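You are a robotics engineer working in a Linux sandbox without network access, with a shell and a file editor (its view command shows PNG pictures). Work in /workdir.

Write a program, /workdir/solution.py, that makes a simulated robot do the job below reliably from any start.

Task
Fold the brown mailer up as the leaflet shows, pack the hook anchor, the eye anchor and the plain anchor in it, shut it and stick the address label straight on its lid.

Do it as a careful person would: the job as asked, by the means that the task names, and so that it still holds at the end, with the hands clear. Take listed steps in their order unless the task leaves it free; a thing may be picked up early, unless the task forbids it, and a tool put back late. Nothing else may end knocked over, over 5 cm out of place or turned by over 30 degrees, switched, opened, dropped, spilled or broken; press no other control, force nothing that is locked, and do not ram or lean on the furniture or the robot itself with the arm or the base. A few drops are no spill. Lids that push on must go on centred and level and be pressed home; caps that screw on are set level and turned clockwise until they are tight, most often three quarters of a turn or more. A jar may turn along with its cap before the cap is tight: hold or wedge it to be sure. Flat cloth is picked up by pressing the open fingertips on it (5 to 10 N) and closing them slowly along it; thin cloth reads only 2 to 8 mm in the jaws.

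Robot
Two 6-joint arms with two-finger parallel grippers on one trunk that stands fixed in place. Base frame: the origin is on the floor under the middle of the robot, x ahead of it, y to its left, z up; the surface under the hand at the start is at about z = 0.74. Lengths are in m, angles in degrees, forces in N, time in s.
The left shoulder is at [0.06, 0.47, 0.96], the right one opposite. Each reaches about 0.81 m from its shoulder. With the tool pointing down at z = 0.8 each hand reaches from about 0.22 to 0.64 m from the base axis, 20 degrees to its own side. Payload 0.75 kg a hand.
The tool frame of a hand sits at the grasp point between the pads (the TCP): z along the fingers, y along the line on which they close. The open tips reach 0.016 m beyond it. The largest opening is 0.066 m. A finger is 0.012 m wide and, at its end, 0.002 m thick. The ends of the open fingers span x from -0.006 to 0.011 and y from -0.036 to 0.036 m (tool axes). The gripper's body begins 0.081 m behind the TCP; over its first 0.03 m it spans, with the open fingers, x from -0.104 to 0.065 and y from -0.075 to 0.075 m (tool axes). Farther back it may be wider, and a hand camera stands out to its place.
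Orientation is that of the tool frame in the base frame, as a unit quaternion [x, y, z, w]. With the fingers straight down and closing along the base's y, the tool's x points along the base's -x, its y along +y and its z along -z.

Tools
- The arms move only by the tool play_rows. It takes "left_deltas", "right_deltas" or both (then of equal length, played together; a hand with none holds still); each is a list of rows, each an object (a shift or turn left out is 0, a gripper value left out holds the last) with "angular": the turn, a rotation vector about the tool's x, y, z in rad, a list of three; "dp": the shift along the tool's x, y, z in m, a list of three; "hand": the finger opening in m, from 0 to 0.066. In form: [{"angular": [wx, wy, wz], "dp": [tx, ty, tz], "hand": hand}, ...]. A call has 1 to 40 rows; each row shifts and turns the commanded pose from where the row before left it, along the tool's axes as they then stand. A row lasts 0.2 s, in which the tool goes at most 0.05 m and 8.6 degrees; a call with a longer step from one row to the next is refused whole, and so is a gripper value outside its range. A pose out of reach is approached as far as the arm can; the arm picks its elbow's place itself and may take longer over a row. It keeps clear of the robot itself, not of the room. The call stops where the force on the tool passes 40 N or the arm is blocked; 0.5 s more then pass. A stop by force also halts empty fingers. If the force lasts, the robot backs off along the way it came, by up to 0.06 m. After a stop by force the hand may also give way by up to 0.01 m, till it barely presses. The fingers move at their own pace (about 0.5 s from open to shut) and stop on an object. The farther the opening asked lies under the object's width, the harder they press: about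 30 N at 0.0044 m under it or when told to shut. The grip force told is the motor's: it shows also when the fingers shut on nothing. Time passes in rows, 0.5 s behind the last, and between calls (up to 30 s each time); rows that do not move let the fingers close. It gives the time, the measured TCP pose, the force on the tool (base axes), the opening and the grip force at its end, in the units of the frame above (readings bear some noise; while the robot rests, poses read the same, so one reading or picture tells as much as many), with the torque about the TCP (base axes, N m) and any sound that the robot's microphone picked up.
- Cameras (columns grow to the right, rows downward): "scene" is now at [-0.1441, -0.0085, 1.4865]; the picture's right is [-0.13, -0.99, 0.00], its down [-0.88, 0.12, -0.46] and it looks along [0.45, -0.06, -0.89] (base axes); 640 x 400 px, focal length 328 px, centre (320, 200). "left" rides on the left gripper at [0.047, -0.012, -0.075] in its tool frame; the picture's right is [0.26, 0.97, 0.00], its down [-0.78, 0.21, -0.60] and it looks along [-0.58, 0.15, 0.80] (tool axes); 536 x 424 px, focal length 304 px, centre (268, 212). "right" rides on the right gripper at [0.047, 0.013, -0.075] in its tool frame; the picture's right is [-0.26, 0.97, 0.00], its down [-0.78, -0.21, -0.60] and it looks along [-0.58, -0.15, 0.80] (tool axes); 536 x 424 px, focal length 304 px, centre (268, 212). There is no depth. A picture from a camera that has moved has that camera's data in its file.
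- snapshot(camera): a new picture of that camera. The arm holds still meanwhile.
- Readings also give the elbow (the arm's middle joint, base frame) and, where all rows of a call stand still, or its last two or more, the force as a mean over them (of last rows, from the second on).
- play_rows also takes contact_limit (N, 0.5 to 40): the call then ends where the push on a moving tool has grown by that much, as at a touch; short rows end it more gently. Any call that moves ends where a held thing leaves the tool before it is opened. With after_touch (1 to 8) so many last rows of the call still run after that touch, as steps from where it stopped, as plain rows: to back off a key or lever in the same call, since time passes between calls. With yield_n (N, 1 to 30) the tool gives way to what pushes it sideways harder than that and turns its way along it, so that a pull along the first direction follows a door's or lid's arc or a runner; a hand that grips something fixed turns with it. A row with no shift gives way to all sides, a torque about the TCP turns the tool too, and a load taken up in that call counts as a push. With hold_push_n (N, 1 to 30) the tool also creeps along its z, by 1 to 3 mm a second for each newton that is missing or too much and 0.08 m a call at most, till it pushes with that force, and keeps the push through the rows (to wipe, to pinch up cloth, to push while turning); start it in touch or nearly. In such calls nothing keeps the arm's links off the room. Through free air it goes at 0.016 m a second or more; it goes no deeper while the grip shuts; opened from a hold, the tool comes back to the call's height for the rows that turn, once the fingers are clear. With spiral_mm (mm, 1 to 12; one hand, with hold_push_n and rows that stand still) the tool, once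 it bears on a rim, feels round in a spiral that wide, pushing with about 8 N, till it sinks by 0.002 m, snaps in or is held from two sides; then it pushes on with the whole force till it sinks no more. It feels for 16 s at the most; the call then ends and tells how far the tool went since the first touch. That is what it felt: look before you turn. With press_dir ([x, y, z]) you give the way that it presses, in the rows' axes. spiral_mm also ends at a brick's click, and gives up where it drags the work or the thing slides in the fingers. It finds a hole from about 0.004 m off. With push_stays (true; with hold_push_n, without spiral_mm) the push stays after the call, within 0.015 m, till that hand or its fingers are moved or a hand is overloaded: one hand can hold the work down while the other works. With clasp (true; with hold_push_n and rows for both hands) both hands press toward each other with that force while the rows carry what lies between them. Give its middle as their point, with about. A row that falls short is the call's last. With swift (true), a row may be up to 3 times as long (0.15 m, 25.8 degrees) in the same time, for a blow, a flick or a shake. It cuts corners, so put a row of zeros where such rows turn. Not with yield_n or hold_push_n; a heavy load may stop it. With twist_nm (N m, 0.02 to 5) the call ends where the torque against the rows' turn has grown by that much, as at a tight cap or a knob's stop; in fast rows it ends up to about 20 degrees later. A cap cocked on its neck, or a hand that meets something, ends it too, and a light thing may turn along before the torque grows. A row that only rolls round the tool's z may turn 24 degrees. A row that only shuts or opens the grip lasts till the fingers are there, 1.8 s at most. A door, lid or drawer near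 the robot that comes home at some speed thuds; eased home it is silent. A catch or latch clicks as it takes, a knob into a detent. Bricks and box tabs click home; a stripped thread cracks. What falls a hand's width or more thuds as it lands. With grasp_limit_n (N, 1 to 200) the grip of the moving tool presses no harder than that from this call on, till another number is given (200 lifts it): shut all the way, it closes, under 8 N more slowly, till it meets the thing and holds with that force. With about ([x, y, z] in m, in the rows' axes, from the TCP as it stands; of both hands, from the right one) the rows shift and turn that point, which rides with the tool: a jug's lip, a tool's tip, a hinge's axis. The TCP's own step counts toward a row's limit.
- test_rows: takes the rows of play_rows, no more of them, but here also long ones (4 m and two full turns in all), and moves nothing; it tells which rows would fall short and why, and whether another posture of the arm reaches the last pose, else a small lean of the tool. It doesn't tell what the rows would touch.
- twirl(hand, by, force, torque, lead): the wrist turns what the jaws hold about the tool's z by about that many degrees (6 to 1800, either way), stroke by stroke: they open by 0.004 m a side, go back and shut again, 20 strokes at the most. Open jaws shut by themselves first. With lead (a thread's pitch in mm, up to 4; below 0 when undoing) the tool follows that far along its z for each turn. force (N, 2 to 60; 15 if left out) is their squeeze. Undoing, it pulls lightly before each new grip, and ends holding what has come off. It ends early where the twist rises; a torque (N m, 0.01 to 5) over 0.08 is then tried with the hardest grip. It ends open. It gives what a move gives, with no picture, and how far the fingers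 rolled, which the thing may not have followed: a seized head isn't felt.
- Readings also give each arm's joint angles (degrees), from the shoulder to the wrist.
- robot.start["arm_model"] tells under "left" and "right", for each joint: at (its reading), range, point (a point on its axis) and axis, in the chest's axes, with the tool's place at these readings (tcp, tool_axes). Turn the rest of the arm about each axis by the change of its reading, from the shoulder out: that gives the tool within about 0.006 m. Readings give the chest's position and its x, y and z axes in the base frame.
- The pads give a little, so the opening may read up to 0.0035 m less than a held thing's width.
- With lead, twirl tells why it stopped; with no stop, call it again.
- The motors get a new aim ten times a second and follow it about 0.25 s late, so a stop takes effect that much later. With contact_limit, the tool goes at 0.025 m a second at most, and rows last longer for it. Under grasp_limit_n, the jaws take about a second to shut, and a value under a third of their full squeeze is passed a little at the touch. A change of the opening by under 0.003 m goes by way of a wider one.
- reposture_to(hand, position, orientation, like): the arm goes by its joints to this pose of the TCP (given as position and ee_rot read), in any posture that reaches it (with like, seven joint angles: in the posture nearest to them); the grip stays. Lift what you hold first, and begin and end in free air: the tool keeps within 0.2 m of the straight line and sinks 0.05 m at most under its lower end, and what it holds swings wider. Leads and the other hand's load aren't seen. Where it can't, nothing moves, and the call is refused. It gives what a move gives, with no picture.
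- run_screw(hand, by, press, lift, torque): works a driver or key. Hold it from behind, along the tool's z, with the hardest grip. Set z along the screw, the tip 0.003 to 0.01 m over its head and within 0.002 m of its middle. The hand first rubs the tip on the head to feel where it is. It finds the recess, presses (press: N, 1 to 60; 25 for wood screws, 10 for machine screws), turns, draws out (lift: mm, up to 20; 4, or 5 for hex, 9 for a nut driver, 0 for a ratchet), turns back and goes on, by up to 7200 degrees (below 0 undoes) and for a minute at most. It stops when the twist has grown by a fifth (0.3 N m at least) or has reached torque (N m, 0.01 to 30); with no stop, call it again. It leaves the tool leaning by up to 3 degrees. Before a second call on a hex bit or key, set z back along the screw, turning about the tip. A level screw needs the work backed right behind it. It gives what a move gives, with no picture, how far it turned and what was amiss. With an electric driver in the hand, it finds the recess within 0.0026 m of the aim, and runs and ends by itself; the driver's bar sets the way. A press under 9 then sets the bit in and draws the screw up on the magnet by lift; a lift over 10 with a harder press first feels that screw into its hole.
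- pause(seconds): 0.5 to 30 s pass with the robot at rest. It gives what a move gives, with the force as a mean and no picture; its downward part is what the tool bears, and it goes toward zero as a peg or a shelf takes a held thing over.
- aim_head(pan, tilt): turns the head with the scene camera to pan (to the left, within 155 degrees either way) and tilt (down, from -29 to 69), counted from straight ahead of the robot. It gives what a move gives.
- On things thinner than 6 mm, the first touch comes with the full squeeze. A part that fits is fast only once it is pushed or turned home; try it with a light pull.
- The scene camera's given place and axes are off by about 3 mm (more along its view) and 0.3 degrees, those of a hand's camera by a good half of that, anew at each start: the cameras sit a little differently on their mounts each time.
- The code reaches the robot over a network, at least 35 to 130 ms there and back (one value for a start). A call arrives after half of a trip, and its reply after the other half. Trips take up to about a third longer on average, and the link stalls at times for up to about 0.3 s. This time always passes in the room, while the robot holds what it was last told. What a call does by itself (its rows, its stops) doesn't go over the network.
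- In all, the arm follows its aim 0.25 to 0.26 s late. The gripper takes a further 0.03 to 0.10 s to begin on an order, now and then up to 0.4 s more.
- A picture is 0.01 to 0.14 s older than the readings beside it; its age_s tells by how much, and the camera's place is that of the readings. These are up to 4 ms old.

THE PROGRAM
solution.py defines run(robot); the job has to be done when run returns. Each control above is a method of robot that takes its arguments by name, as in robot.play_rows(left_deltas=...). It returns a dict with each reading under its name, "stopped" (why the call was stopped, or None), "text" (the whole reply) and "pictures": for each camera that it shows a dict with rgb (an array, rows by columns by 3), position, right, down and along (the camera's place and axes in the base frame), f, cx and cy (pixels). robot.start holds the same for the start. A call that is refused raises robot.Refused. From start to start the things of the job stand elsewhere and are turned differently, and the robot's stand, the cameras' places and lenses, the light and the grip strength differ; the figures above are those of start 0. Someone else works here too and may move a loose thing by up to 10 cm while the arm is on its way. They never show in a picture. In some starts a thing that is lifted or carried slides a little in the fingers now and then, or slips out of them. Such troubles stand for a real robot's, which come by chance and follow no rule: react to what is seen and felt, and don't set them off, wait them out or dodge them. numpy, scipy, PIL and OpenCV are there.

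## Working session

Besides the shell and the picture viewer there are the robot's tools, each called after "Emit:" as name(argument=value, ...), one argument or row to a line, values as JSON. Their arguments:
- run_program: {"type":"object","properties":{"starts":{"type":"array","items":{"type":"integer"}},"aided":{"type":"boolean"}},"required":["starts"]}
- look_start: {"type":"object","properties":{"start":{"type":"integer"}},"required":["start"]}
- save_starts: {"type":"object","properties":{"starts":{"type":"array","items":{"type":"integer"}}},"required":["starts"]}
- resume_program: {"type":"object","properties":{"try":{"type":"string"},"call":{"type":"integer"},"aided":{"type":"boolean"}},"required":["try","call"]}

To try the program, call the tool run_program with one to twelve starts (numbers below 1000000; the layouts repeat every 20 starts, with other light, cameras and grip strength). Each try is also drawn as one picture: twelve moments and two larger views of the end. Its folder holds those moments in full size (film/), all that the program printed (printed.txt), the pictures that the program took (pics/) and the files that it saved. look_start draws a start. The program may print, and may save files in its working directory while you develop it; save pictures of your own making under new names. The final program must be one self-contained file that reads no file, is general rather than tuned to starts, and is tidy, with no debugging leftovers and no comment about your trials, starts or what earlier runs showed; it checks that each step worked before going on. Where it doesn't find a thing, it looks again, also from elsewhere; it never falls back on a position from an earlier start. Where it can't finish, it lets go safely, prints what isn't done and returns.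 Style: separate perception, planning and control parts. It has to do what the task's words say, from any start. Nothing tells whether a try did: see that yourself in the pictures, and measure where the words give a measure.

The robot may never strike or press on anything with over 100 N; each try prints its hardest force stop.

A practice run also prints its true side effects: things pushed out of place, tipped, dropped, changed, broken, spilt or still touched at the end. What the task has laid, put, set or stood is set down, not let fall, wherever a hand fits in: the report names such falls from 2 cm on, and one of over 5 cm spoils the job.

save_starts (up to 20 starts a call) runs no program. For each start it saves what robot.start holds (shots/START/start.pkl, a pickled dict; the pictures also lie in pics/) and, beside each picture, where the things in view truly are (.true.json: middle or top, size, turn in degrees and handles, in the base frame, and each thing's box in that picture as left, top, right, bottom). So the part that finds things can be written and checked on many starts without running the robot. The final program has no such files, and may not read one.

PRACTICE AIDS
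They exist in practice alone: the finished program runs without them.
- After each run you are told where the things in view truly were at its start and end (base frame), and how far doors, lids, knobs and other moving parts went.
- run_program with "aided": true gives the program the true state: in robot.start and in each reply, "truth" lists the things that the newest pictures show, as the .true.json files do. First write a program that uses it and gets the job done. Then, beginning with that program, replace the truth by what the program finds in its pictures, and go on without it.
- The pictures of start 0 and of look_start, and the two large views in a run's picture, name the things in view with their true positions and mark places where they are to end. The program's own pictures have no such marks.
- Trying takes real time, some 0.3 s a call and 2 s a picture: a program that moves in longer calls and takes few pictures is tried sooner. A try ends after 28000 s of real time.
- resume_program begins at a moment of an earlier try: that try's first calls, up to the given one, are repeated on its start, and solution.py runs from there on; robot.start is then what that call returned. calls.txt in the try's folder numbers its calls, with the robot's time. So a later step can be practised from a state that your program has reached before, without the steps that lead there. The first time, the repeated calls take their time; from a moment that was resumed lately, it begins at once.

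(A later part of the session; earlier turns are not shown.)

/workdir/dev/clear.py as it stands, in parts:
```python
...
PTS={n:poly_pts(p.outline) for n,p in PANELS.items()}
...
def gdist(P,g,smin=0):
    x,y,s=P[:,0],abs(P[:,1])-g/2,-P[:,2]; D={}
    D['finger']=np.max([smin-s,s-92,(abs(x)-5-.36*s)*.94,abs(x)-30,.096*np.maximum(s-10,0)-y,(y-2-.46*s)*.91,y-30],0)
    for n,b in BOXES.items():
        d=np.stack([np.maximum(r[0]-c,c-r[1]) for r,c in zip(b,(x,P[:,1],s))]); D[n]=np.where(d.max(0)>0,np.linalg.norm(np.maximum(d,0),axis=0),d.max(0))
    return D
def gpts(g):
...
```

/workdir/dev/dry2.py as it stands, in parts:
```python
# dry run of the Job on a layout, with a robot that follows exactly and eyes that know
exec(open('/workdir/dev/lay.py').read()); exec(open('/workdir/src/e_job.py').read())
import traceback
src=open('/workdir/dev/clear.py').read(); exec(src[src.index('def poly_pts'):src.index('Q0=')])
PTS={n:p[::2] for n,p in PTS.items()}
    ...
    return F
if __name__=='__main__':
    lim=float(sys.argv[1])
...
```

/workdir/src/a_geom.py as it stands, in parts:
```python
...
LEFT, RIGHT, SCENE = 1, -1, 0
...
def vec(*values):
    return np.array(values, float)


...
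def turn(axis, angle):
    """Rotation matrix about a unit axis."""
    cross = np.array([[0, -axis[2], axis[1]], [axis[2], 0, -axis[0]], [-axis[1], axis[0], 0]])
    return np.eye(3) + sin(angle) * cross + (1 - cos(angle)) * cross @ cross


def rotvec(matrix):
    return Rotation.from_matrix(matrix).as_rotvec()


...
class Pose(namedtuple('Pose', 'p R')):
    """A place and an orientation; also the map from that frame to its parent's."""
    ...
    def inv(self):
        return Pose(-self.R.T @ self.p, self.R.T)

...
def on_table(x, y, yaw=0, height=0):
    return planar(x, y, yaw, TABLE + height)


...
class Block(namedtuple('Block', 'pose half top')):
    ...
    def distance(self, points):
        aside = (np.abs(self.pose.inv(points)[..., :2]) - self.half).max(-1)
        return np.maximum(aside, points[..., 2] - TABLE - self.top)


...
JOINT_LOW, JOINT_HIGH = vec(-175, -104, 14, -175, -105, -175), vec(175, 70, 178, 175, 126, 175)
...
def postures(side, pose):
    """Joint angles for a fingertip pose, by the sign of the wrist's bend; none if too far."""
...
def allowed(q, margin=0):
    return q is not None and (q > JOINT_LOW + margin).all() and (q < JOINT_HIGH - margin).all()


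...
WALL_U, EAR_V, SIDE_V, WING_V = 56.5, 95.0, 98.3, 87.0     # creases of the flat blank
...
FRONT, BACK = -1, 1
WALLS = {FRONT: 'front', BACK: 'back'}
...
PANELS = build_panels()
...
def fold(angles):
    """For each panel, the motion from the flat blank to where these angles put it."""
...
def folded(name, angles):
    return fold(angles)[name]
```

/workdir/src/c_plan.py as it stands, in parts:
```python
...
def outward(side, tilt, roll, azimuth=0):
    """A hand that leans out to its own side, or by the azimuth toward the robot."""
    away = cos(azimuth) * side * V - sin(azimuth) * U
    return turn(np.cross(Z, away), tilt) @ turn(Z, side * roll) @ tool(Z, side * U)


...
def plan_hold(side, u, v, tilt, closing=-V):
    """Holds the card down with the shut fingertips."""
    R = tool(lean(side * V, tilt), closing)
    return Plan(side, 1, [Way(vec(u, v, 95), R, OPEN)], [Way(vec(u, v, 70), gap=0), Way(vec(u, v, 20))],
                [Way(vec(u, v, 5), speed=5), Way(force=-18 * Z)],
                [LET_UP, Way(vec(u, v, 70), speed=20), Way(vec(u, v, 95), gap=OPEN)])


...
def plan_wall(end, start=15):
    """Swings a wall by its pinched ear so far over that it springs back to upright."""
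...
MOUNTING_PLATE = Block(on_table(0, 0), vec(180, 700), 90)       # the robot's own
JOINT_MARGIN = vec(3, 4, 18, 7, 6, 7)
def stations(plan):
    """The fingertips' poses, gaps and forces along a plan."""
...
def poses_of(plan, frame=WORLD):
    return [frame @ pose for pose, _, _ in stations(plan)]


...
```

```bash
cd /workdir && cat dev/lay.py; sed -n '/def poly_pts/,/Q0=/p' dev/clear.py; cat src/b_things.py
```

```text
exec(open('/workdir/dev/pv.py').read())
def things(n):
    d={}
    for f in glob.glob(f'/workdir/shots/{n}/pics/*.true.json'):
        t=json.load(open(f)); t=t if isinstance(t,list) else t.get('things',t)
        d.update({x['name']:x for x in t})
    return d
def start(n): return pickle.load(open(f'/workdir/shots/{n}/start.pkl','rb'))
def apose(t):
    d=vec(cos(t['yaw']),sin(t['yaw']),0); return Pose(1000*vec(*t['centre'])+(33-500*t['size'][0])*d,turn(Z,t['yaw']))
def lpose(t): return Pose(1000*vec(*t['centre']),turn(Z,t['yaw']+90))
def obstacles(n):
    T=things(n); e=T['eye anchor']; tr=on_table(1000*e['centre'][0],1000*e['centre'][1],e['yaw'])@planar(-4,-1); L=lpose(T['address label'])
    return [Block(tr,vec(87,110),16),Block(tr,vec(62,85),36),Block(L@planar(31,0),vec(71,60),77)]
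def poly_pts(o,step=4):
    lo,hi=o.min(0),o.max(0); g=np.stack(np.meshgrid(np.arange(lo[0],hi[0],step),np.arange(lo[1],hi[1],step)),-1).reshape(-1,2)
    c=o.astype(np.float32); g=g[[cv2.pointPolygonTest(c,(float(a),float(b)),False)>=0 for a,b in g]]
    e=np.vstack([np.linspace(a,b,int(np.linalg.norm(b-a)/2)+2) for a,b in zip(o,np.roll(o,-1,0))])
    P=np.vstack([g,e]); return np.c_[P,np.full(len(P),1.5)]
PTS={n:poly_pts(p.outline) for n,p in PANELS.items()}
BOXES={'rail':((-34.5,25.5),(-75,75),(92,122)),'housing':((-106.5,-30),(-35,35),(100,150)),'cam':((25,60),(-25,25),(80,104)),'body':((-34,30),(-45,45),(122,216))}
def gdist(P,g,smin=0):
    x,y,s=P[:,0],abs(P[:,1])-g/2,-P[:,2]; D={}
    D['finger']=np.max([smin-s,s-92,(abs(x)-5-.36*s)*.94,abs(x)-30,.096*np.maximum(s-10,0)-y,(y-2-.46*s)*.91,y-30],0)
    for n,b in BOXES.items():
        d=np.stack([np.maximum(r[0]-c,c-r[1]) for r,c in zip(b,(x,P[:,1],s))]); D[n]=np.where(d.max(0)>0,np.linalg.norm(np.maximum(d,0),axis=0),d.max(0))
    return D
def gpts(g):
    P=[]
    for s in np.arange(0,93,6.):
        for sg in (1,-1):
            for a in (1,0,-1):
                w=min(30,5+.36*s); P+=[(a*w,sg*(g/2+.096*max(s-10,0)),-s),(a*w,sg*(g/2+min(30,2+.46*s)),-s)]
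    for b in BOXES.values():
        G=np.stack(np.meshgrid(*[np.linspace(r[0],r[1],int((r[1]-r[0])/12)+2) for r in b]),-1).reshape(-1,3)*[1,1,-1]; P+=list(G)
    return np.array(P)
def nm(n): return n if isinstance(n,str) else n[0]+''.join('+' if k>0 else '-' for k in n[1:])
Q0={1:vec(40,20,90,0,60,40),-1:vec(40,20,90,0,60,40)}


# ======================================================================================
# Perception: the tray, the anchors and the label
# ======================================================================================

def ramp(x, low, high):
    return np.clip((x - low) / (high - low), 0, 1).astype(np.float32)


class Colours:
    """How much each pixel looks like one material or another, with the wood as reference."""

    def __init__(self, view):
        log = np.log(cv2.GaussianBlur(view.rgb, (0, 0), 0.6) + 6)
        warmth, green, light = log @ [1, 0, -1], log @ [-0.65, 1, -0.35], log @ [0, 1, 0]
        wood = (warmth > 0.2) & (warmth < 0.85) & (light > np.log(70)) & (np.abs(green) < 0.08)
        wood = wood if wood.any() else light > 0
        warmth, green, light = (x - np.median(x[wood]) for x in (warmth, green, light))
        neutral = ramp(-warmth, 0.15, 0.35) * (1 - ramp(-warmth, 1.1, 1.3))
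        self.orange = ramp(warmth, 0.25, 0.45) * ramp(-green, 0.02, 0.07)
        self.brass = ramp(green, -0.09, 0.1) * ramp(warmth, -0.3, -0.1) * ramp(light, -1.8, -1.4)
        self.silver = neutral * ramp(light, -0.85, -0.55)
        self.white = neutral * ramp(light, -0.15, 0.15)
        self.dark = neutral * ramp(-light, 0.2, 0.5)


def block(x, y, x0, x1, half):
    return (x > x0) & (x < x1) & (np.abs(y) < half)


def bolt(x, y):
    """An anchor without ring, about the point where it is gripped; its head lies along x."""
    return block(x, y, -33, 27, 7) | block(x, y, 27, 38, 10) | block(x, y, 38, 48, 5)


def ringed_bolt(x, y):
    return bolt(x, y) | (np.abs(np.hypot(x - 65, y) - 14.5) < 4)


def label(x, y):
    """The label about its middle; its free end on the feeder lies along -x."""
    return block(x, y, -40, 40, 27.5)


def feeder_top(x, y):
    return block(x, y, -16, 102, 60)


Anchor = namedtuple('Anchor', 'name metal shape length')
ANCHORS = (Anchor('hook', 'brass', ringed_bolt, 116), Anchor('eye', 'silver', ringed_bolt, 116),
           Anchor('plain', 'silver', bolt, 80))
GRIP = 33.0             # from an anchor's tip to where it is gripped
FEEDER_TOP, TRAY_RIM = 75.0, 16.0


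def pattern(shape, step, ground=None):
    """Weights on a grid: 1 in all on a shape, -1 in all on its ground or else around it."""
    cells = np.arange(-round(120 / step), round(120 / step) + 1) * step
    x, y = np.meshgrid(cells, cells, indexing='ij')
    on = shape(x, y)
    distance = ndimage.distance_transform_edt(~on) * step
    off = ground(x, y) & ~on if ground else (distance > 0) & (distance < 7)
    weights = on / on.sum() - off / off.sum()
    rows, columns = (np.flatnonzero(weights.any(axis)) for axis in (1, 0))
    return (weights[rows[0]:rows[-1] + 1, columns[0]:columns[-1] + 1].astype(np.float32),
            cells[[rows[0], columns[0]]])


def match(view, evidence, weights, around, reach, turns, step):
    """The best fit of a pattern in the plane of `around`, and its score."""
    weights, corner = weights
    slack, best = int(reach / step), (-np.inf, around)
    cells = [corner[k] + step * np.arange(-slack, weights.shape[k] + slack) for k in (0, 1)]
    grid = np.stack(np.meshgrid(*cells, [0], indexing='ij'), -1)[:, :, 0]
    for angle in turns:
        frame = around @ planar(0, 0, angle)
        image = view.sample(evidence, view.project(frame(grid)), 0)
        _, score, _, (j, i) = cv2.minMaxLoc(cv2.matchTemplate(image, weights, cv2.TM_CCORR))
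        if score > best[0]:
            best = score, Pose(frame(step * vec(i - slack, j - slack, 0)), frame.R)
    return best


def spot(view, evidence, shape, around, reach, spin, ground=None):
    """Finds a flat shape within `reach` mm and `spin` degrees of a pose: (score, pose)."""
    _, rough = match(view, evidence, pattern(shape, 3, ground), around, reach,
                     np.arange(-spin, spin + 1, 6), 3)
    return match(view, evidence, pattern(shape, 0.75, ground), rough, 5, np.arange(-6, 6.1, 0.75), 0.75)


def find_tray(view):
    """The block that the tray takes up."""
    orange = cv2.morphologyEx((Colours(view).orange > 0.5).astype(np.uint8), cv2.MORPH_CLOSE,
                              np.ones((5, 5)))
    outlines, _ = cv2.findContours(orange, cv2.RETR_EXTERNAL, cv2.CHAIN_APPROX_SIMPLE)
    if not outlines:
        return None
    corners = view.cast(max(outlines, key=cv2.contourArea)[:, 0], TABLE + 12)[:, :2]
    middle, size, yaw = cv2.minAreaRect(corners.astype(np.float32))
    if min(size) < 140 or max(size) > 280:
        return None
    return Block(on_table(*middle, yaw), vec(*size) / 2, TRAY_RIM)


def find_feeder(view, around=on_table(420, 0, 0, FEEDER_TOP), reach=450, spin=180):
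    """The pose of the label on its feeder."""
    colours = Colours(view)
    score, pose = spot(view, colours.white - colours.dark, label, around, reach, spin, feeder_top)
    return pose if score > 1.2 else None


def find_anchor(view, anchor, around, reach, shun=()):
    """How sure an anchor is, and its pose: on the level of `around`, not in a shunned block."""
    evidence = getattr(Colours(view), anchor.metal)
    width = int(42 * view.f / np.linalg.norm(around.p - view.pose.p))
    evidence = cv2.morphologyEx(evidence, cv2.MORPH_TOPHAT, np.ones((width, width)))
    points = view.cast(np.indices(evidence.shape)[::-1].transpose(1, 2, 0), around.p[2])
    allowed = np.linalg.norm(points - around.p, axis=2) < reach + 85
    for place in shun:
        allowed &= place.distance(points) > 0
    score, pose = spot(view, evidence * allowed, anchor.shape, around, reach, 180)
    return score, spot(view, evidence, bolt, pose, 3, 6)[1]


def find_label(view, planes, reach, spin):
    """The label's pose in the one of these planes where it fits best; None if in none."""
    white = Colours(view).white
    score, pose = max((spot(view, white, label, plane, reach, spin) for plane in planes),
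                      key=lambda found: found[0])
    return pose if score > 0.55 else None
```

```bash
cd /workdir && cat > dev/cr.py <<'E'
exec(open('/workdir/dev/lay.py').read())
src=open('/workdir/dev/clear.py').read(); exec(src[src.index('def poly_pts'):src.index('Q0=')])
G0=gpts(0)
SITES=[on_table(x,y,a) for x,y,a in((340,15,5),(315,30,-2),(375,-10,-5),(345,55,10),(325,-15,10))]
def cardpts(end,a):
    ang={'front':88,WALLS[end]:a}; F=fold(ang); return {n:F[n](PTS[n][::2]) for n in PANELS}
def tip(end,a,h=46,v=-80): return folded(WALLS[end],{WALLS[end]:a})(vec(end*(WALL_U+h),v,-2.5))
def rate(end,a,R,wrist,C,hold):
    T=Pose(tip(end,a),R); P=T.inv(C); D=gdist(P,0,14); c=min(d.min() for d in D.values())-1.5
    W=T(G0); tb=W[G0[:,2]<-30,2].min(); oh=min(d.min() for d in gdist(T.inv(hold),0).values())
    jm=99;pl=99
    for s in SITES:
        q=postures(RIGHT,s@T).get(wrist)
        if q is None: return None
        jm=min(jm,(q-JOINT_LOW-JOINT_MARGIN).min(),(JOINT_HIGH-q-JOINT_MARGIN).min(),abs(q[4])-15); pl=min(pl,MOUNTING_PLATE.distance(s(W)).min())
    return c,tb,oh,jm,pl
if __name__=='__main__':
  for end,wrists in((BACK,(-1,)),(FRONT,(1,-1))):
    hp={FRONT:plan_hold(LEFT,25,30,35,V),BACK:plan_hold(LEFT,-20,204,10,V)}[end]; hold=stations(hp)[3][0](G0)
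    for wrist in wrists:
      L=poses_of(plan_wall(end))[-1]; print('END',end,wrist,'leave',L.p,L.R.round(2).tolist(),postures(RIGHT,SITES[0]@L).get(-end).round())
      for a in (72,90,120,157):
        C=np.vstack(list(cardpts(end,a).values())); res=[]
        for beta,tilt,roll in product(range(-20,61,10),range(10,71,10),range(-180,180,30)):
            R=turn(V,end*beta)@outward(RIGHT,tilt,roll)
            if postures(RIGHT,SITES[0]@Pose(tip(end,a),R)).get(wrist) is None or not allowed(postures(RIGHT,SITES[0]@Pose(tip(end,a),R))[wrist],JOINT_MARGIN): continue
            r=rate(end,a,R,wrist,C,hold)
            if r: res.append((min(r[0],3)+min(r[1]-10,0)+min(r[2]-20,0)+min(r[3],10)*.3+min(r[4]-12,0)*.5-np.degrees(np.linalg.norm(rotvec(L.R.T@R)))/40,(beta,tilt,roll),np.round(r)))
        res.sort(key=lambda x:-x[0]); print(a,[(round(s,1),k,r.tolist()) for s,k,r in res[:4]],flush=True)
E
OMP_NUM_THREADS=1 timeout 550 python3 dev/cr.py
```

```text
END 1 -1 leave [  56.5 -159.    53.7] [[-0.0, -1.0, -0.0], [-0.57, 0.0, 0.82], [-0.82, 0.0, -0.57]] [ 23.  36. 109. -99. -52.  44.]
72 [(np.float64(-1.0), (10, 60, 0), [-4.0, 28.0, 195.0, 12.0, 99.0]), (np.float64(-1.6), (-10, 70, 30), [-4.0, 10.0, 185.0, 12.0, 99.0]), (np.float64(-1.7), (-20, 70, 30), [-4.0, 10.0, 182.0, 13.0, 99.0]), (np.float64(-2.1), (0, 70, 30), [-4.0, 11.0, 190.0, 10.0, 99.0])]
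90 [(np.float64(-0.8), (40, 50, -30), [-0.0, 31.0, 214.0, 0.0, 99.0]), (np.float64(-1.1), (-10, 60, 0), [-4.0, 31.0, 212.0, 19.0, 99.0]), (np.float64(-1.7), (-20, 70, 30), [-4.0, 13.0, 182.0, 15.0, 97.0]), (np.float64(-1.9), (-10, 70, 0), [-4.0, 15.0, 192.0, 14.0, 99.0])]
120 [(np.float64(5.2), (20, 30, -30), [5.0, 61.0, 198.0, 12.0, 99.0]), (np.float64(5.1), (20, 40, -30), [3.0, 57.0, 220.0, 14.0, 99.0]), (np.float64(4.8), (30, 40, -30), [3.0, 49.0, 222.0, 8.0, 99.0]), (np.float64(4.4), (30, 40, -60), [4.0, 48.0, 177.0, 8.0, 99.0])]
157 [(np.float64(5.5), (10, 40, 0), [4.0, 36.0, 216.0, 19.0, 81.0]), (np.float64(5.4), (20, 40, 0), [5.0, 32.0, 217.0, 15.0, 93.0]), (np.float64(5.4), (20, 40, -30), [5.0, 36.0, 216.0, 15.0, 91.0]), (np.float64(5.3), (10, 30, 0), [6.0, 42.0, 191.0, 19.0, 83.0])]
END -1 1 leave [ -56.5 -146.7   66. ] [[-0.0, 1.0, 0.0], [0.82, 0.0, 0.57], [0.57, 0.0, -0.82]] [ 40.  18. 127.  67.  31.  67.]
72 [(np.float64(1.2), (0, 10, -180), [-1.0, 76.0, 75.0, 15.0, 26.0]), (np.float64(1.0), (0, 20, -180), [-2.0, 72.0, 89.0, 11.0, 18.0]), (np.float64(1.0), (-20, 10, -180), [-1.0, 68.0, 60.0, 23.0, 47.0]), (np.float64(0.9), (-20, 10, 120), [-1.0, 70.0, 49.0, 22.0, 41.0])]
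90 [(np.float64(1.5), (10, 10, 150), [-0.0, 77.0, 72.0, 14.0, 20.0]), (np.float64(1.3), (10, 10, -120), [0.0, 77.0, 76.0, 9.0, 21.0]), (np.float64(1.1), (20, 10, 150), [1.0, 73.0, 83.0, 6.0, 11.0]), (np.float64(1.0), (0, 10, -180), [-1.0, 80.0, 67.0, 17.0, 37.0])]
120 [(np.float64(4.9), (10, 10, 150), [4.0, 73.0, 65.0, 15.0, 24.0]), (np.float64(4.6), (0, 10, -180), [2.0, 76.0, 58.0, 20.0, 38.0]), (np.float64(4.5), (0, 10, 150), [2.0, 74.0, 58.0, 26.0, 35.0]), (np.float64(4.3), (10, 10, 120), [4.0, 73.0, 61.0, 15.0, 21.0])]
157 [(np.float64(5.7), (-10, 30, -180), [3.0, 42.0, 89.0, 17.0, 51.0]), (np.float64(5.6), (0, 20, -180), [6.0, 51.0, 72.0, 13.0, 39.0]), (np.float64(5.5), (-10, 20, -180), [4.0, 47.0, 73.0, 22.0, 53.0]), (np.float64(5.4), (0, 10, -180), [9.0, 55.0, 57.0, 23.0, 40.0])]
END -1 -1 leave [ -56.5 -146.7   66. ] [[-0.0, 1.0, 0.0], [0.82, 0.0, 0.57], [0.57, 0.0, -0.82]] [ 40.  18. 127.  67.  31.  67.]
72 [(np.float64(1.0), (-20, 10, -180), [-1.0, 68.0, 60.0, 11.0, 47.0]), (np.float64(0.9), (-20, 10, 120), [-1.0, 70.0, 49.0, 10.0, 41.0]), (np.float64(0.8), (-20, 10, 150), [-1.0, 68.0, 59.0, 11.0, 42.0]), (np.float64(0.5), (-20, 10, -150), [-1.0, 70.0, 63.0, 11.0, 40.0])]
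90 [(np.float64(1.4), (20, 10, -180), [1.0, 72.0, 86.0, 6.0, 11.0]), (np.float64(1.1), (20, 10, 150), [1.0, 73.0, 83.0, 6.0, 11.0]), (np.float64(0.9), (-20, 20, -180), [-1.0, 67.0, 73.0, 20.0, 46.0]), (np.float64(0.8), (-20, 10, -180), [-1.0, 72.0, 56.0, 10.0, 55.0])]
120 [(np.float64(3.8), (0, 20, -150), [2.0, 69.0, 76.0, 8.0, 20.0]), (np.float64(2.9), (0, 20, -120), [2.0, 69.0, 69.0, 8.0, 19.0]), (np.float64(2.6), (-10, 20, -150), [1.0, 67.0, 71.0, 16.0, 31.0]), (np.float64(2.5), (0, 20, 150), [1.0, 69.0, 66.0, 8.0, 29.0])]
157 [(np.float64(5.7), (-10, 30, -180), [3.0, 42.0, 89.0, 17.0, 51.0]), (np.float64(5.6), (0, 20, -180), [6.0, 51.0, 72.0, 11.0, 39.0]), (np.float64(5.5), (-10, 20, -180), [4.0, 47.0, 73.0, 15.0, 53.0]), (np.float64(5.3), (-20, 20, -180), [3.0, 43.0, 72.0, 16.0, 69.0])]
```

```bash
cd /workdir && ls runs/045_start18 | head -30; grep -v '^ *$' runs/043_start18/printed.txt | sed -n 1,40p | cut -c1-110; grep -n "^1[67][0-9] \|^18[0-9] " runs/045_start18/calls.txt | cut -c1-150 | tail -14
```

```text
calls.txt
eye_in.pkl
eye_in.png
film
film.png
hook_in.pkl
hook_in.png
packed.pkl
packed.png
pics
plain_in.pkl
plain_in.png
printed.txt
solution.py
st192.pkl
st223.pkl
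v178.pkl
v178.png
v188.pkl
v188.png
v189.pkl
v189.png
139 carry r(-4,-209,30) e(-1,-1,-2) F(5,6,-4) w8.5 | F=87 B=85 lfe=-13 rfe=90 lbe~-8 rbe=90 Lo~2 Ro=90 Rt=80 R
140 up r(-8,-98,84) e(0,-3,-1) F(-1,1,-6) w26.6 | F=87 B=85 lfe=-13 rfe=90 lbe~-8 rbe=90 Lo~2 Ro=90 Rt=79 Ri=1
142 look r 0.50 115 tipshift [6.2 1.9 0.2] box-true [-1.4 -3.7  0.3] 0.3
144 hold r(-6,-33,3) e(2,-3,-2) F(4,5,11) w0.1 | F=87 B=85 lfe=-13 rfe=90 lbe~-8 rbe=90 Lo~2 Ro=90 Rt=79 Ri=10
## checkpoint 144 right done
146 look l 0.63 88 tipshift [-2.8 -1.7 -0.5] box-true [-0.6 -2.7  0.3] -0.4
147 over l(-4,188,9) e(2,-0,-0) F(-6,8,4) w66.1 | F=87 B=85 lfe=-13 rfe~90 lbe=-8 rbe=90 Ro=90 Rt=79 Ri=100 bo
149 nip tips [ -7.6 156.3   4. ] [ -8.5 204.4  38.1] w 59.0 F [-7. 19. 24.]
149  | F=87 B=85 lfe=-13 rfe~90 lbe=-8 rbe=90 Ro=90 Lt=8 Rt=79 Li=34 Ri=100 box(1,2,1 y0 t0)
150 free l(-7,188,80) e(-1,3,-3) F(7,-13,-4) w66.1 | F=87 B=85 lfe=-13 rfe~90 lbe~-8 rbe=90 Ro=90 Rt=79 Li=13 
153 look l 0.63 86 tipshift [-14.1   6.5  -0.9] box-true [-0.8 -1.9  0.2] 0.0
155 ear l(29,61,15) e(-2,3,-1) F(-5,8,7) w0.0 | F=87 B=83 lfe~-13 rfe=90 lbe=144 rbe=90 Ro=90 Rt=79 Li~13 Ri=1
157 free l(21,161,54) e(-1,3,-2) F(6,-6,-7) w0.0 | F=87 B=83 lfe~-13 rfe=90 lbe~147 rbe=90 Ro=90 Rt=79 Li=13 R
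160 look l 0.62 51 tipshift [0.6 1.7 0.1] box-true [-0.5 -3.5  0.4] 0.3
162 ear l(-25,64,15) e(5,4,-1) F(-7,9,4) w0.2 | F=87 B=83 lfe=144 rfe=90 lbe=88 rbe=90 Ro=90 Rt=79 Li~13 Ri=10
164 free l(-20,159,52) e(1,2,-4) F(5,-5,-7) w0.2 | F=87 B=83 lfe=87 rfe=90 lbe~88 rbe=90 Ro=90 Rt=79 Li=13 Ri=
## checkpoint 164 ears
167 look l 0.66 95 tipshift [-1.4 -1.8  0.3] box-true [-0.1 -0.9  0.4] -0.0
168 low l(-5,199,22) e(3,-1,0) F(-7,3,4) w65.8 | F=87 B=83 lfe=87 rfe=90 lbe~88 rbe=90 Ro=90 Rt=79 Li=13 Ri=10
169 in l(-9,177,45) e(-1,2,-1) F(0,1,-7) w65.9 | F=87 B=83 lfe=87 rfe=90 lbe~88 rbe=90 Lo=8 Ro=90 Lt=4 Rt=79 L
170 45 l(-9,150,90) e(-1,3,-3) F(1,0,-6) w65.9 | F=87 B=83 lfe~87 rfe=90 lbe~88 rbe=90 Lo=28 Ro=90 Lt=8 Rt=79 
171 75 l(-7,103,118) e(1,4,-3) F(-5,8,0) w65.9 | F=87 B=83 lfe=87 rfe=90 lbe~88 rbe=90 Lo~28 Ro=90 Lt=9 Rt=79 
172 90 l(-7,77,123) e(1,5,-3) F(-7,10,1) w65.9 | F=87 B=83 lfe=87 rfe=90 lbe~88 rbe=90 Lo~28 Ro=90 Lt=8 Rt=79 
174 free l(-9,176,105) e(-1,4,-3) F(8,-7,-5) w65.8 | F=87 B=83 lfe~87 rfe=90 lbe~88 rbe=90 Lo=39 Ro=90 Rt=79 L
## checkpoint 174 scooped
178 look l 0.70 62 tipshift [-0.   0.7  0.2] box-true [ 1.  -2.2  0.4] 0.3
  !! 180 stopped in row 40 (left hand): the held thing left the tool; the commanded pose is now the measured o
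181 in l(-12,94,25) e(-4,-1,-5) F(3,-7,-5) w12.3 | F=87 B=84 lfe=90 rfe~90 lbe=90 rbe=90 Lo=90 Ro=90 Lt=70 Rt=
     tab [89.7, 69.7, 107.0] [88.6  3.4]
  !! 182  ['heard: click, click']
182 -7 l(-9,96,26) e(-1,1,-4) F(-8,14,6) w8.8 | F=86 B=84 lfe=90 rfe~90 lbe=90 rbe=90 Lo=90 Ro=90 Lt=80 Rt=79 
     tab [90.4, 79.9, 100.5] [92.1  2. ]
184 over l(-11,92,66) e(-3,1,-2) F(-8,13,1) w3.1 | F=86 B=84 lfe=90 rfe~90 lbe=90 rbe=90 Lo=90 Ro=90 Lt=79 Rt=
     tab [89.6, 78.9, 100.2] [90.8  2.2]
185 top l(-9,91,61) e(-1,-0,0) F(-6,9,23) w3.1 | F=86 B=84 lfe=90 rfe~90 lbe=90 rbe=90 Lo=90 Ro=90 Lt=84 Rt=79
     tab [90.4, 84.2, 95.1] [90.9  1.5]
186 off l(-8,96,65) e(0,3,-7) F(10,-15,-4) w3.1 | F=86 B=84 lfe=90 rfe~90 lbe=89 rbe=90 Lo=90 Ro=90 Lt=84 Rt=7
     tab [89.5, 84.1, 95.1] [90.8  1.7]
188  | F=86 B~84 lfe=90 rfe~90 lbe=89 rbe~90 Lo=90 Ro=90 Lt=84 Rt=79 Li=95 Ri=100 lw=-3 box(-1,5,1 y1 t0)
## checkpoint 188 rolled
176:176 400.6 s reposture_to
177:177 401.6 s play_rows
178:178 401.8 s snapshot
179:179 403.8 s play_rows
180:180 413.1 s play_rows
181:181 415.6 s play_rows
182:182 417.1 s play_rows
183:183 419.7 s play_rows
184:184 421.2 s play_rows
185:185 423.4 s play_rows
186:186 425.5 s play_rows
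187:187 426.7 s play_rows
188:188 426.8 s snapshot
189:189 432.0 s snapshot
```

```bash
cd /workdir && for s in 0 5 7; do echo == $s; grep -v '^ *$' runs/062_start$s/printed.txt | awk '/## .*roll the side/{f=1} f' | grep -B4 -m1 "Trying" | cut -c1-170; n=$(grep -m1 "roll_side:2072" runs/062_start$s/printed.txt | cut -d' ' -f1); grep -A3 -E "^($((n-1))|$n) play" runs/062_start$s/trace.txt | grep -v '^--' | cut -c1-200 ; done
```

```text
== 0
160 right ok 0.72/113 err(4.2,-1.3,-0.2,-0.0) at(342,52,10)
163   work roll_side:2062 r(-8,-74,124) e(-0.3,-2.2,-1.1) F(-6,-7,1) w65.8 Ro=0~
168 right ok 0.81/73 err(4.4,-0.2,-0.3,-0.5) at(342,53,10) Ro35 Ri25/24
170   work roll_side:2072 r(-14,-93,25) e(-6.1,1.7,-4.9) F(3,6,-10) w15.3 box(-7,-3,-2) tilt3
Trying to roll the side on the right: the side is not rolled in.
169 play_rows t=495
   l [-13.8  53.9   4.2] e[-0.1  0.5 -0.8] F[ 0.7 -0.7 13. ] w0.0 q[  48.   31.  115.   47.   20. -168.] c-q[-0.4  1.9  1.1 -1.3  0.1  0.4] b[-0.4  0.3 -0.1  0.7 -0.2 -0.8]
   r [ -14.8 -206.9   40.7] e[ 1.9  2.7 -0.9] F[-7.  -4.6  3.6] w51.7 q[  35.   27.  111.   41.   38. -165.] c-q[ 0.2 -0.5 -0.9  0.4  0.2 -0.5] b[ 0.  -0.6 -0.9  0.2  0.3 -0.1]
    F=83 B=77 Lid=0~ T=-0~ lfe=-12 rfe=88 lbe=-8 rbe=90~ Lo=0 Ro=36 Lt=0 Rt=2 Li=0~ Ri=24 lw=0~ rw=0~ | brown [342.  53. 741.] -80.0  | hook  [ 398. -319.  755.] -89.0 8 | eye a [ 463. -319.  755.] -9
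170 play_rows t=504
   l [-15.2  52.3   6.5] e[-1.5 -1.   1.4] F[-1.3  1.4 17.1] w0.0 q[  48.   30.  115.   47.   20. -168.] c-q[-0.7  2.3  1.  -0.9  0.1  0.1] b[-0.4  0.3 -0.1  0.7 -0.2 -0.8]
   r [-14.1 -93.3  25.1] e[-6.1  1.7 -4.9] F[ 2.6  6.2 -9.7] w15.3 q[  55.   43.   79.    6.   57. -136.] c-q[-0.4 -2.2 -0.9  0.1  0.1 -0.2] b[-0.1 -1.  -0.5  0.2  0.4 -0.1]
    F=83 B=78 Lid=0~ T=-0~ lfe=-12 rfe=90 lbe=-8~ rbe=90 Lo=3 Ro=90 Lt=0 Rt=45 Li=0~ Ri=125 lw=0~ rw=0~ | brown [340.  50. 747.] -82.0 3 | hook  [ 398. -319.  755.] -89.0 8 | eye a [ 463. -319.  755.]
== 5
179   work roll_side:2062 r(-7,-70,128) e(1.4,2.3,2.1) F(-4,-6,1) w66.0 Ro=0~
184 right ok 0.78/79 err(-0.7,0.9,1.9,-0.4) at(372,-7,-5) Ro43 Ri15/14
185   near roll_side:2069 r(-14,-204,48) e(2.6,3.2,0.8) F(-5,-4,4) w51.8
187   work roll_side:2072 r(-11,-94,27) e(-3.1,1.1,-3.0) F(2,5,-8) w13.7 box(-2,-2,-1) tilt3
Trying to roll the side on the right: the side is not rolled in.
186 play_rows t=620
   l [-14.9  54.    6.2] e[-0.4  2.   1.2] F[-0.5  0.7 19.9] w0.0 q[  48.   40.   94.   29.   34. -163.] c-q[-0.4  1.4  0.7 -0.8  0.3  0.2] b[-0.1 -1.  -0.7  0.4 -0.1 -0.2]
   r [-11.  -91.5  27.2] e[-3.   3.5 -2.8] F[ 0.2  2.5 -9.5] w19.2 q[  51.   36.   93.    3.   48. -126.] c-q[-0.2 -2.1 -0.6 -0.4  0.6 -0.2] b[ 0.  -0.9 -0.3 -0.2  0.2  0.4]
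    F=82 B=78~ Lid=0~ T=-0~ lfe=-11 rfe=89 lbe=-4 rbe=89 Lo=3 Ro=89 Lt=0 Rt=54 Li=0~ Ri=111 lw=0~ rw=0~ | brown [369.  -8. 747.] -96.0 3 | hook  [ 305. -387.  755.] -176.0 9 | eye a [ 309. -452.  755.
187 play_rows t=622
   l [-15.   54.1   6.2] e[-0.4  2.1  1.1] F[-0.1 -0.1 19.1] w0.0 q[  48.   40.   94.   29.   34. -163.] c-q[-0.4  1.4  0.6 -0.8  0.3  0.2] b[-0.1 -1.  -0.7  0.4 -0.1 -0.2]
   r [-11.1 -93.9  27. ] e[-3.1  1.1 -3. ] F[ 1.8  4.7 -7.6] w13.7 q[  51.   36.   93.    3.   48. -126.] c-q[-0.1 -2.  -0.6 -0.1  0.1 -0.2] b[ 0.  -0.9 -0.3 -0.2  0.2  0.4]
    F=82 B=78~ Lid=0~ T=-0~ lfe=-11 rfe=90 lbe=-4 rbe=90 Lo=3 Ro=90 Lt=0 Rt=56 Li=0~ Ri=117 lw=0~ rw=0~ | brown [369.  -8. 747.] -96.0 3 | hook  [ 305. -387.  755.] -176.0 9 | eye a [ 309. -452.  755.
== 7
151 right ok 0.75/112 err(-7.2,2.3,0.3,0.1) at(376,64,10)
154   work roll_side:2062 r(-7,-75,123) e(0.8,-2.6,-2.2) F(-7,-7,1) w65.9 Ro=-0~
159 right ok 0.83/69 err(-6.7,4.9,0.3,-0.1) at(376,64,10) Ro40 Ri16/15
161   work roll_side:2072 r(-14,-89,25) e(-6.4,6.3,-5.1) F(-0,2,-9) w24.7 box(2,-6,-2) tilt2
Trying to roll the side on the right: the side is not rolled in.
160 play_rows t=478
   l [-13.9  54.3   3.8] e[-0.6  1.8 -1.2] F[ 2.7 -1.4 11.3] w0.0 q[  46.   31.  114.   43.   17. -166.] c-q[ 0.2  0.9  0.7 -0.1  0.4 -0.1] b[ 0.3 -0.8 -0.5  0.  -0.3  0.3]
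   r [ -15.8 -207.9   44.5] e[0.7 1.  0.3] F[-7.4 -4.2  3.9] w52.1 q[  35.   30.  104.   36.   40. -162.] c-q[ 0.4 -0.3 -0.9  0.5 -0.1 -0.1] b[ 0.1 -0.9 -0.3  0.3 -0.1 -0. ]
    F=83 B=75 Lid=-0~ T=-0~ lfe=-15 rfe=90 lbe=-7 rbe=88~ Lo=0 Ro=40 Lt=0 Rt=2 Li=0~ Ri=15 lw=1~ rw=0~ | brown [376.  64. 741.] -80.0  | hook  [ 396. -319.  755.] -90.0 8 | eye a [ 461. -319.  755.] -
161 play_rows t=486
   l [-16.   52.8   5.1] e[-2.7  0.3  0.1] F[ 0.4 -0.2 13.8] w0.0 q[  46.   31.  114.   43.   18. -166.] c-q[-0.   1.1  0.7 -0.2  0.2 -0.1] b[ 0.3 -0.8 -0.5  0.  -0.3  0.3]
   r [-14.4 -88.7  24.9] e[-6.4  6.3 -5.1] F[-0.1  1.8 -9.3] w24.7 q[  54.   48.   69.    5.   59. -137.] c-q[-0.3 -2.  -1.1 -0.6  0.9 -0.2] b[ 0.  -0.9 -0.3  0.2  0.1  0.2]
    F=83 B=75~ Lid=-0~ T=-0~ lfe=-15 rfe=90 lbe=-7 rbe=89 Lo=2 Ro=90 Lt=0 Rt=43 Li=0~ Ri=115 lw=1~ rw=0~ | brown [372.  62. 745.] -82.0 2 | hook  [ 396. -319.  755.] -90.0 8 | eye a [ 461. -319.  755.
```

```bash
cd /workdir && grep -A2 -E "^(4[2-9]|5[5-9]|60) " runs/062_start19/trace.txt | grep -v '^--' | grep -v '^   l' | cut -c1-170 | paste - -; sed -n 44,50p runs/062_start19/calls.txt
```

```text
42 play_rows t=129	   r [ -60.3 -149.1   63.2] e[-3.8 -2.4 -2.7] F[ 4.4  5.3 -6.9] w30.1 q[ 46.  18. 129.  67.  25.  70.] c-q[-0.1 -0.7  0.7  1.   0.4 -0.4] b[ 0.3 -0.   0.4  0.3  0.5  0.2]
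43 play_rows t=132	   r [ -60.7 -149.6   63.3] e[-4.2 -2.9 -2.6] F[ 4.2  5.  -6. ] w30.1 q[ 46.  17. 129.  67.  25.  70.] c-q[-0.1 -0.6  0.6  1.1  0.4 -0.5] b[ 0.3 -0.   0.4  0.3  0.5  0.2]
45 play_rows t=136	   r [ 325.2 -418.7  998.6] e[-4.8  1.3 -1.4] F[ 0.1  0.8 -5.3] w66.1 q[ 12. -14. 114.  -3.  79.  12.] c-q[ 0.1 -0.3 -0.8 -0.7  0.4 -0.3] b[ 0.3 -0.   0.4  0.3  0.5  0.2]
47 reposture_to t=145	   r [ -20.5 -244.9  173.8] e[ -3.2 197.4 -86. ] F[-4.5 -4.1  0.4] w66.1 q[  46.    6.  108.   -4.   65. -136.] c-q[-33.7 -20.6   5.1   0.3  14.2 147.2] b[ 0.3 -0.   0.4 
48 play_rows t=151	   r [ -20.6 -138.3   82.7] e[ -8.6  -3.3 -10.3] F[-5.9 -9.8  1.2] w66.1 q[  57.   28.   95.   -4.   57. -126.] c-q[ 0.1 -0.2 -1.1  0.2 -0.2  0.1] b[ 0.3 -0.   0.4  0.   
49 play_rows t=152	   r [ -11.3 -133.1   89. ] e[ 0.7  1.9 -4. ] F[-1.   0.4 -5.8] w66.1 q[  56.   27.   93.   -4.   57. -127.] c-q[-0.2 -1.3  0.1 -0.1  0.3 -0.5] b[ 0.3 -0.   0.4  0.   0. 
55 play_rows t=160	   r [ 315.8 -213.9  916.3] e[-2.2 -0.9 -3.7] F[ 4.9  6.9 -0.6] w0.1 q[  47.    6.  108.   -4.   64. -135.] c-q[-0.2 -0.8  0.2 -0.3  1.4 -0.4] b[ 0.2 -0.4  0.6 -0.1  0.3 
56 reposture_to t=164	   r [ 312.7 -216.3  913.3] e[-5.3 -3.3 -6.7] F[-4.  -4.5 -0.4] w0.1 q[ 47.   7. 107.  -4.  65.  45.] c-q[  0.3  -2.2   1.5  -0.    0.1 179.1] b[ 0.2 -0.4  0.6 -0.1  0.3 
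57 play_rows t=170	   r [ 324.8 -420.3  994.3] e[-5.2 -0.3 -5.7] F[ 0.   0.8 -5.4] w66.2 q[ 13. -14. 114.  -4.  79.  12.] c-q[-0.4 -1.  -1.   0.4  0.2 -0.6] b[ 0.2 -0.4  0.6 -0.   0.   0. ]
59 play_rows t=179	   r [  67.6 -125.     5.9] e[-12.4  -5.1 -13.6] F[-1.8 -1.   3.9] w66.2 q[ 52.  44.  82. -12.  45.  51.] c-q[-0.  -0.6 -0.1 -0.1 -0.4  0.2] b[ 0.2 -0.4  0.6 -0.   0.   0
60 play_rows t=180	   r [  78.4 -122.5   11.2] e[-1.6 -2.5 -8.3] F[-2.7 -1.1 -5.1] w66.2 q[ 51.  44.  81. -11.  45.  50.] c-q[-0.1 -1.8 -0.2  0.1  0.2 -0.2] b[ 0.2 -0.4  0.6 -0.   0.   0. ]
44 131.6 s snapshot
45 136.0 s play_rows
46 136.0 s snapshot
47 144.9 s reposture_to
48 151.2 s play_rows
49 152.2 s play_rows
50 152.3 s snapshot
```

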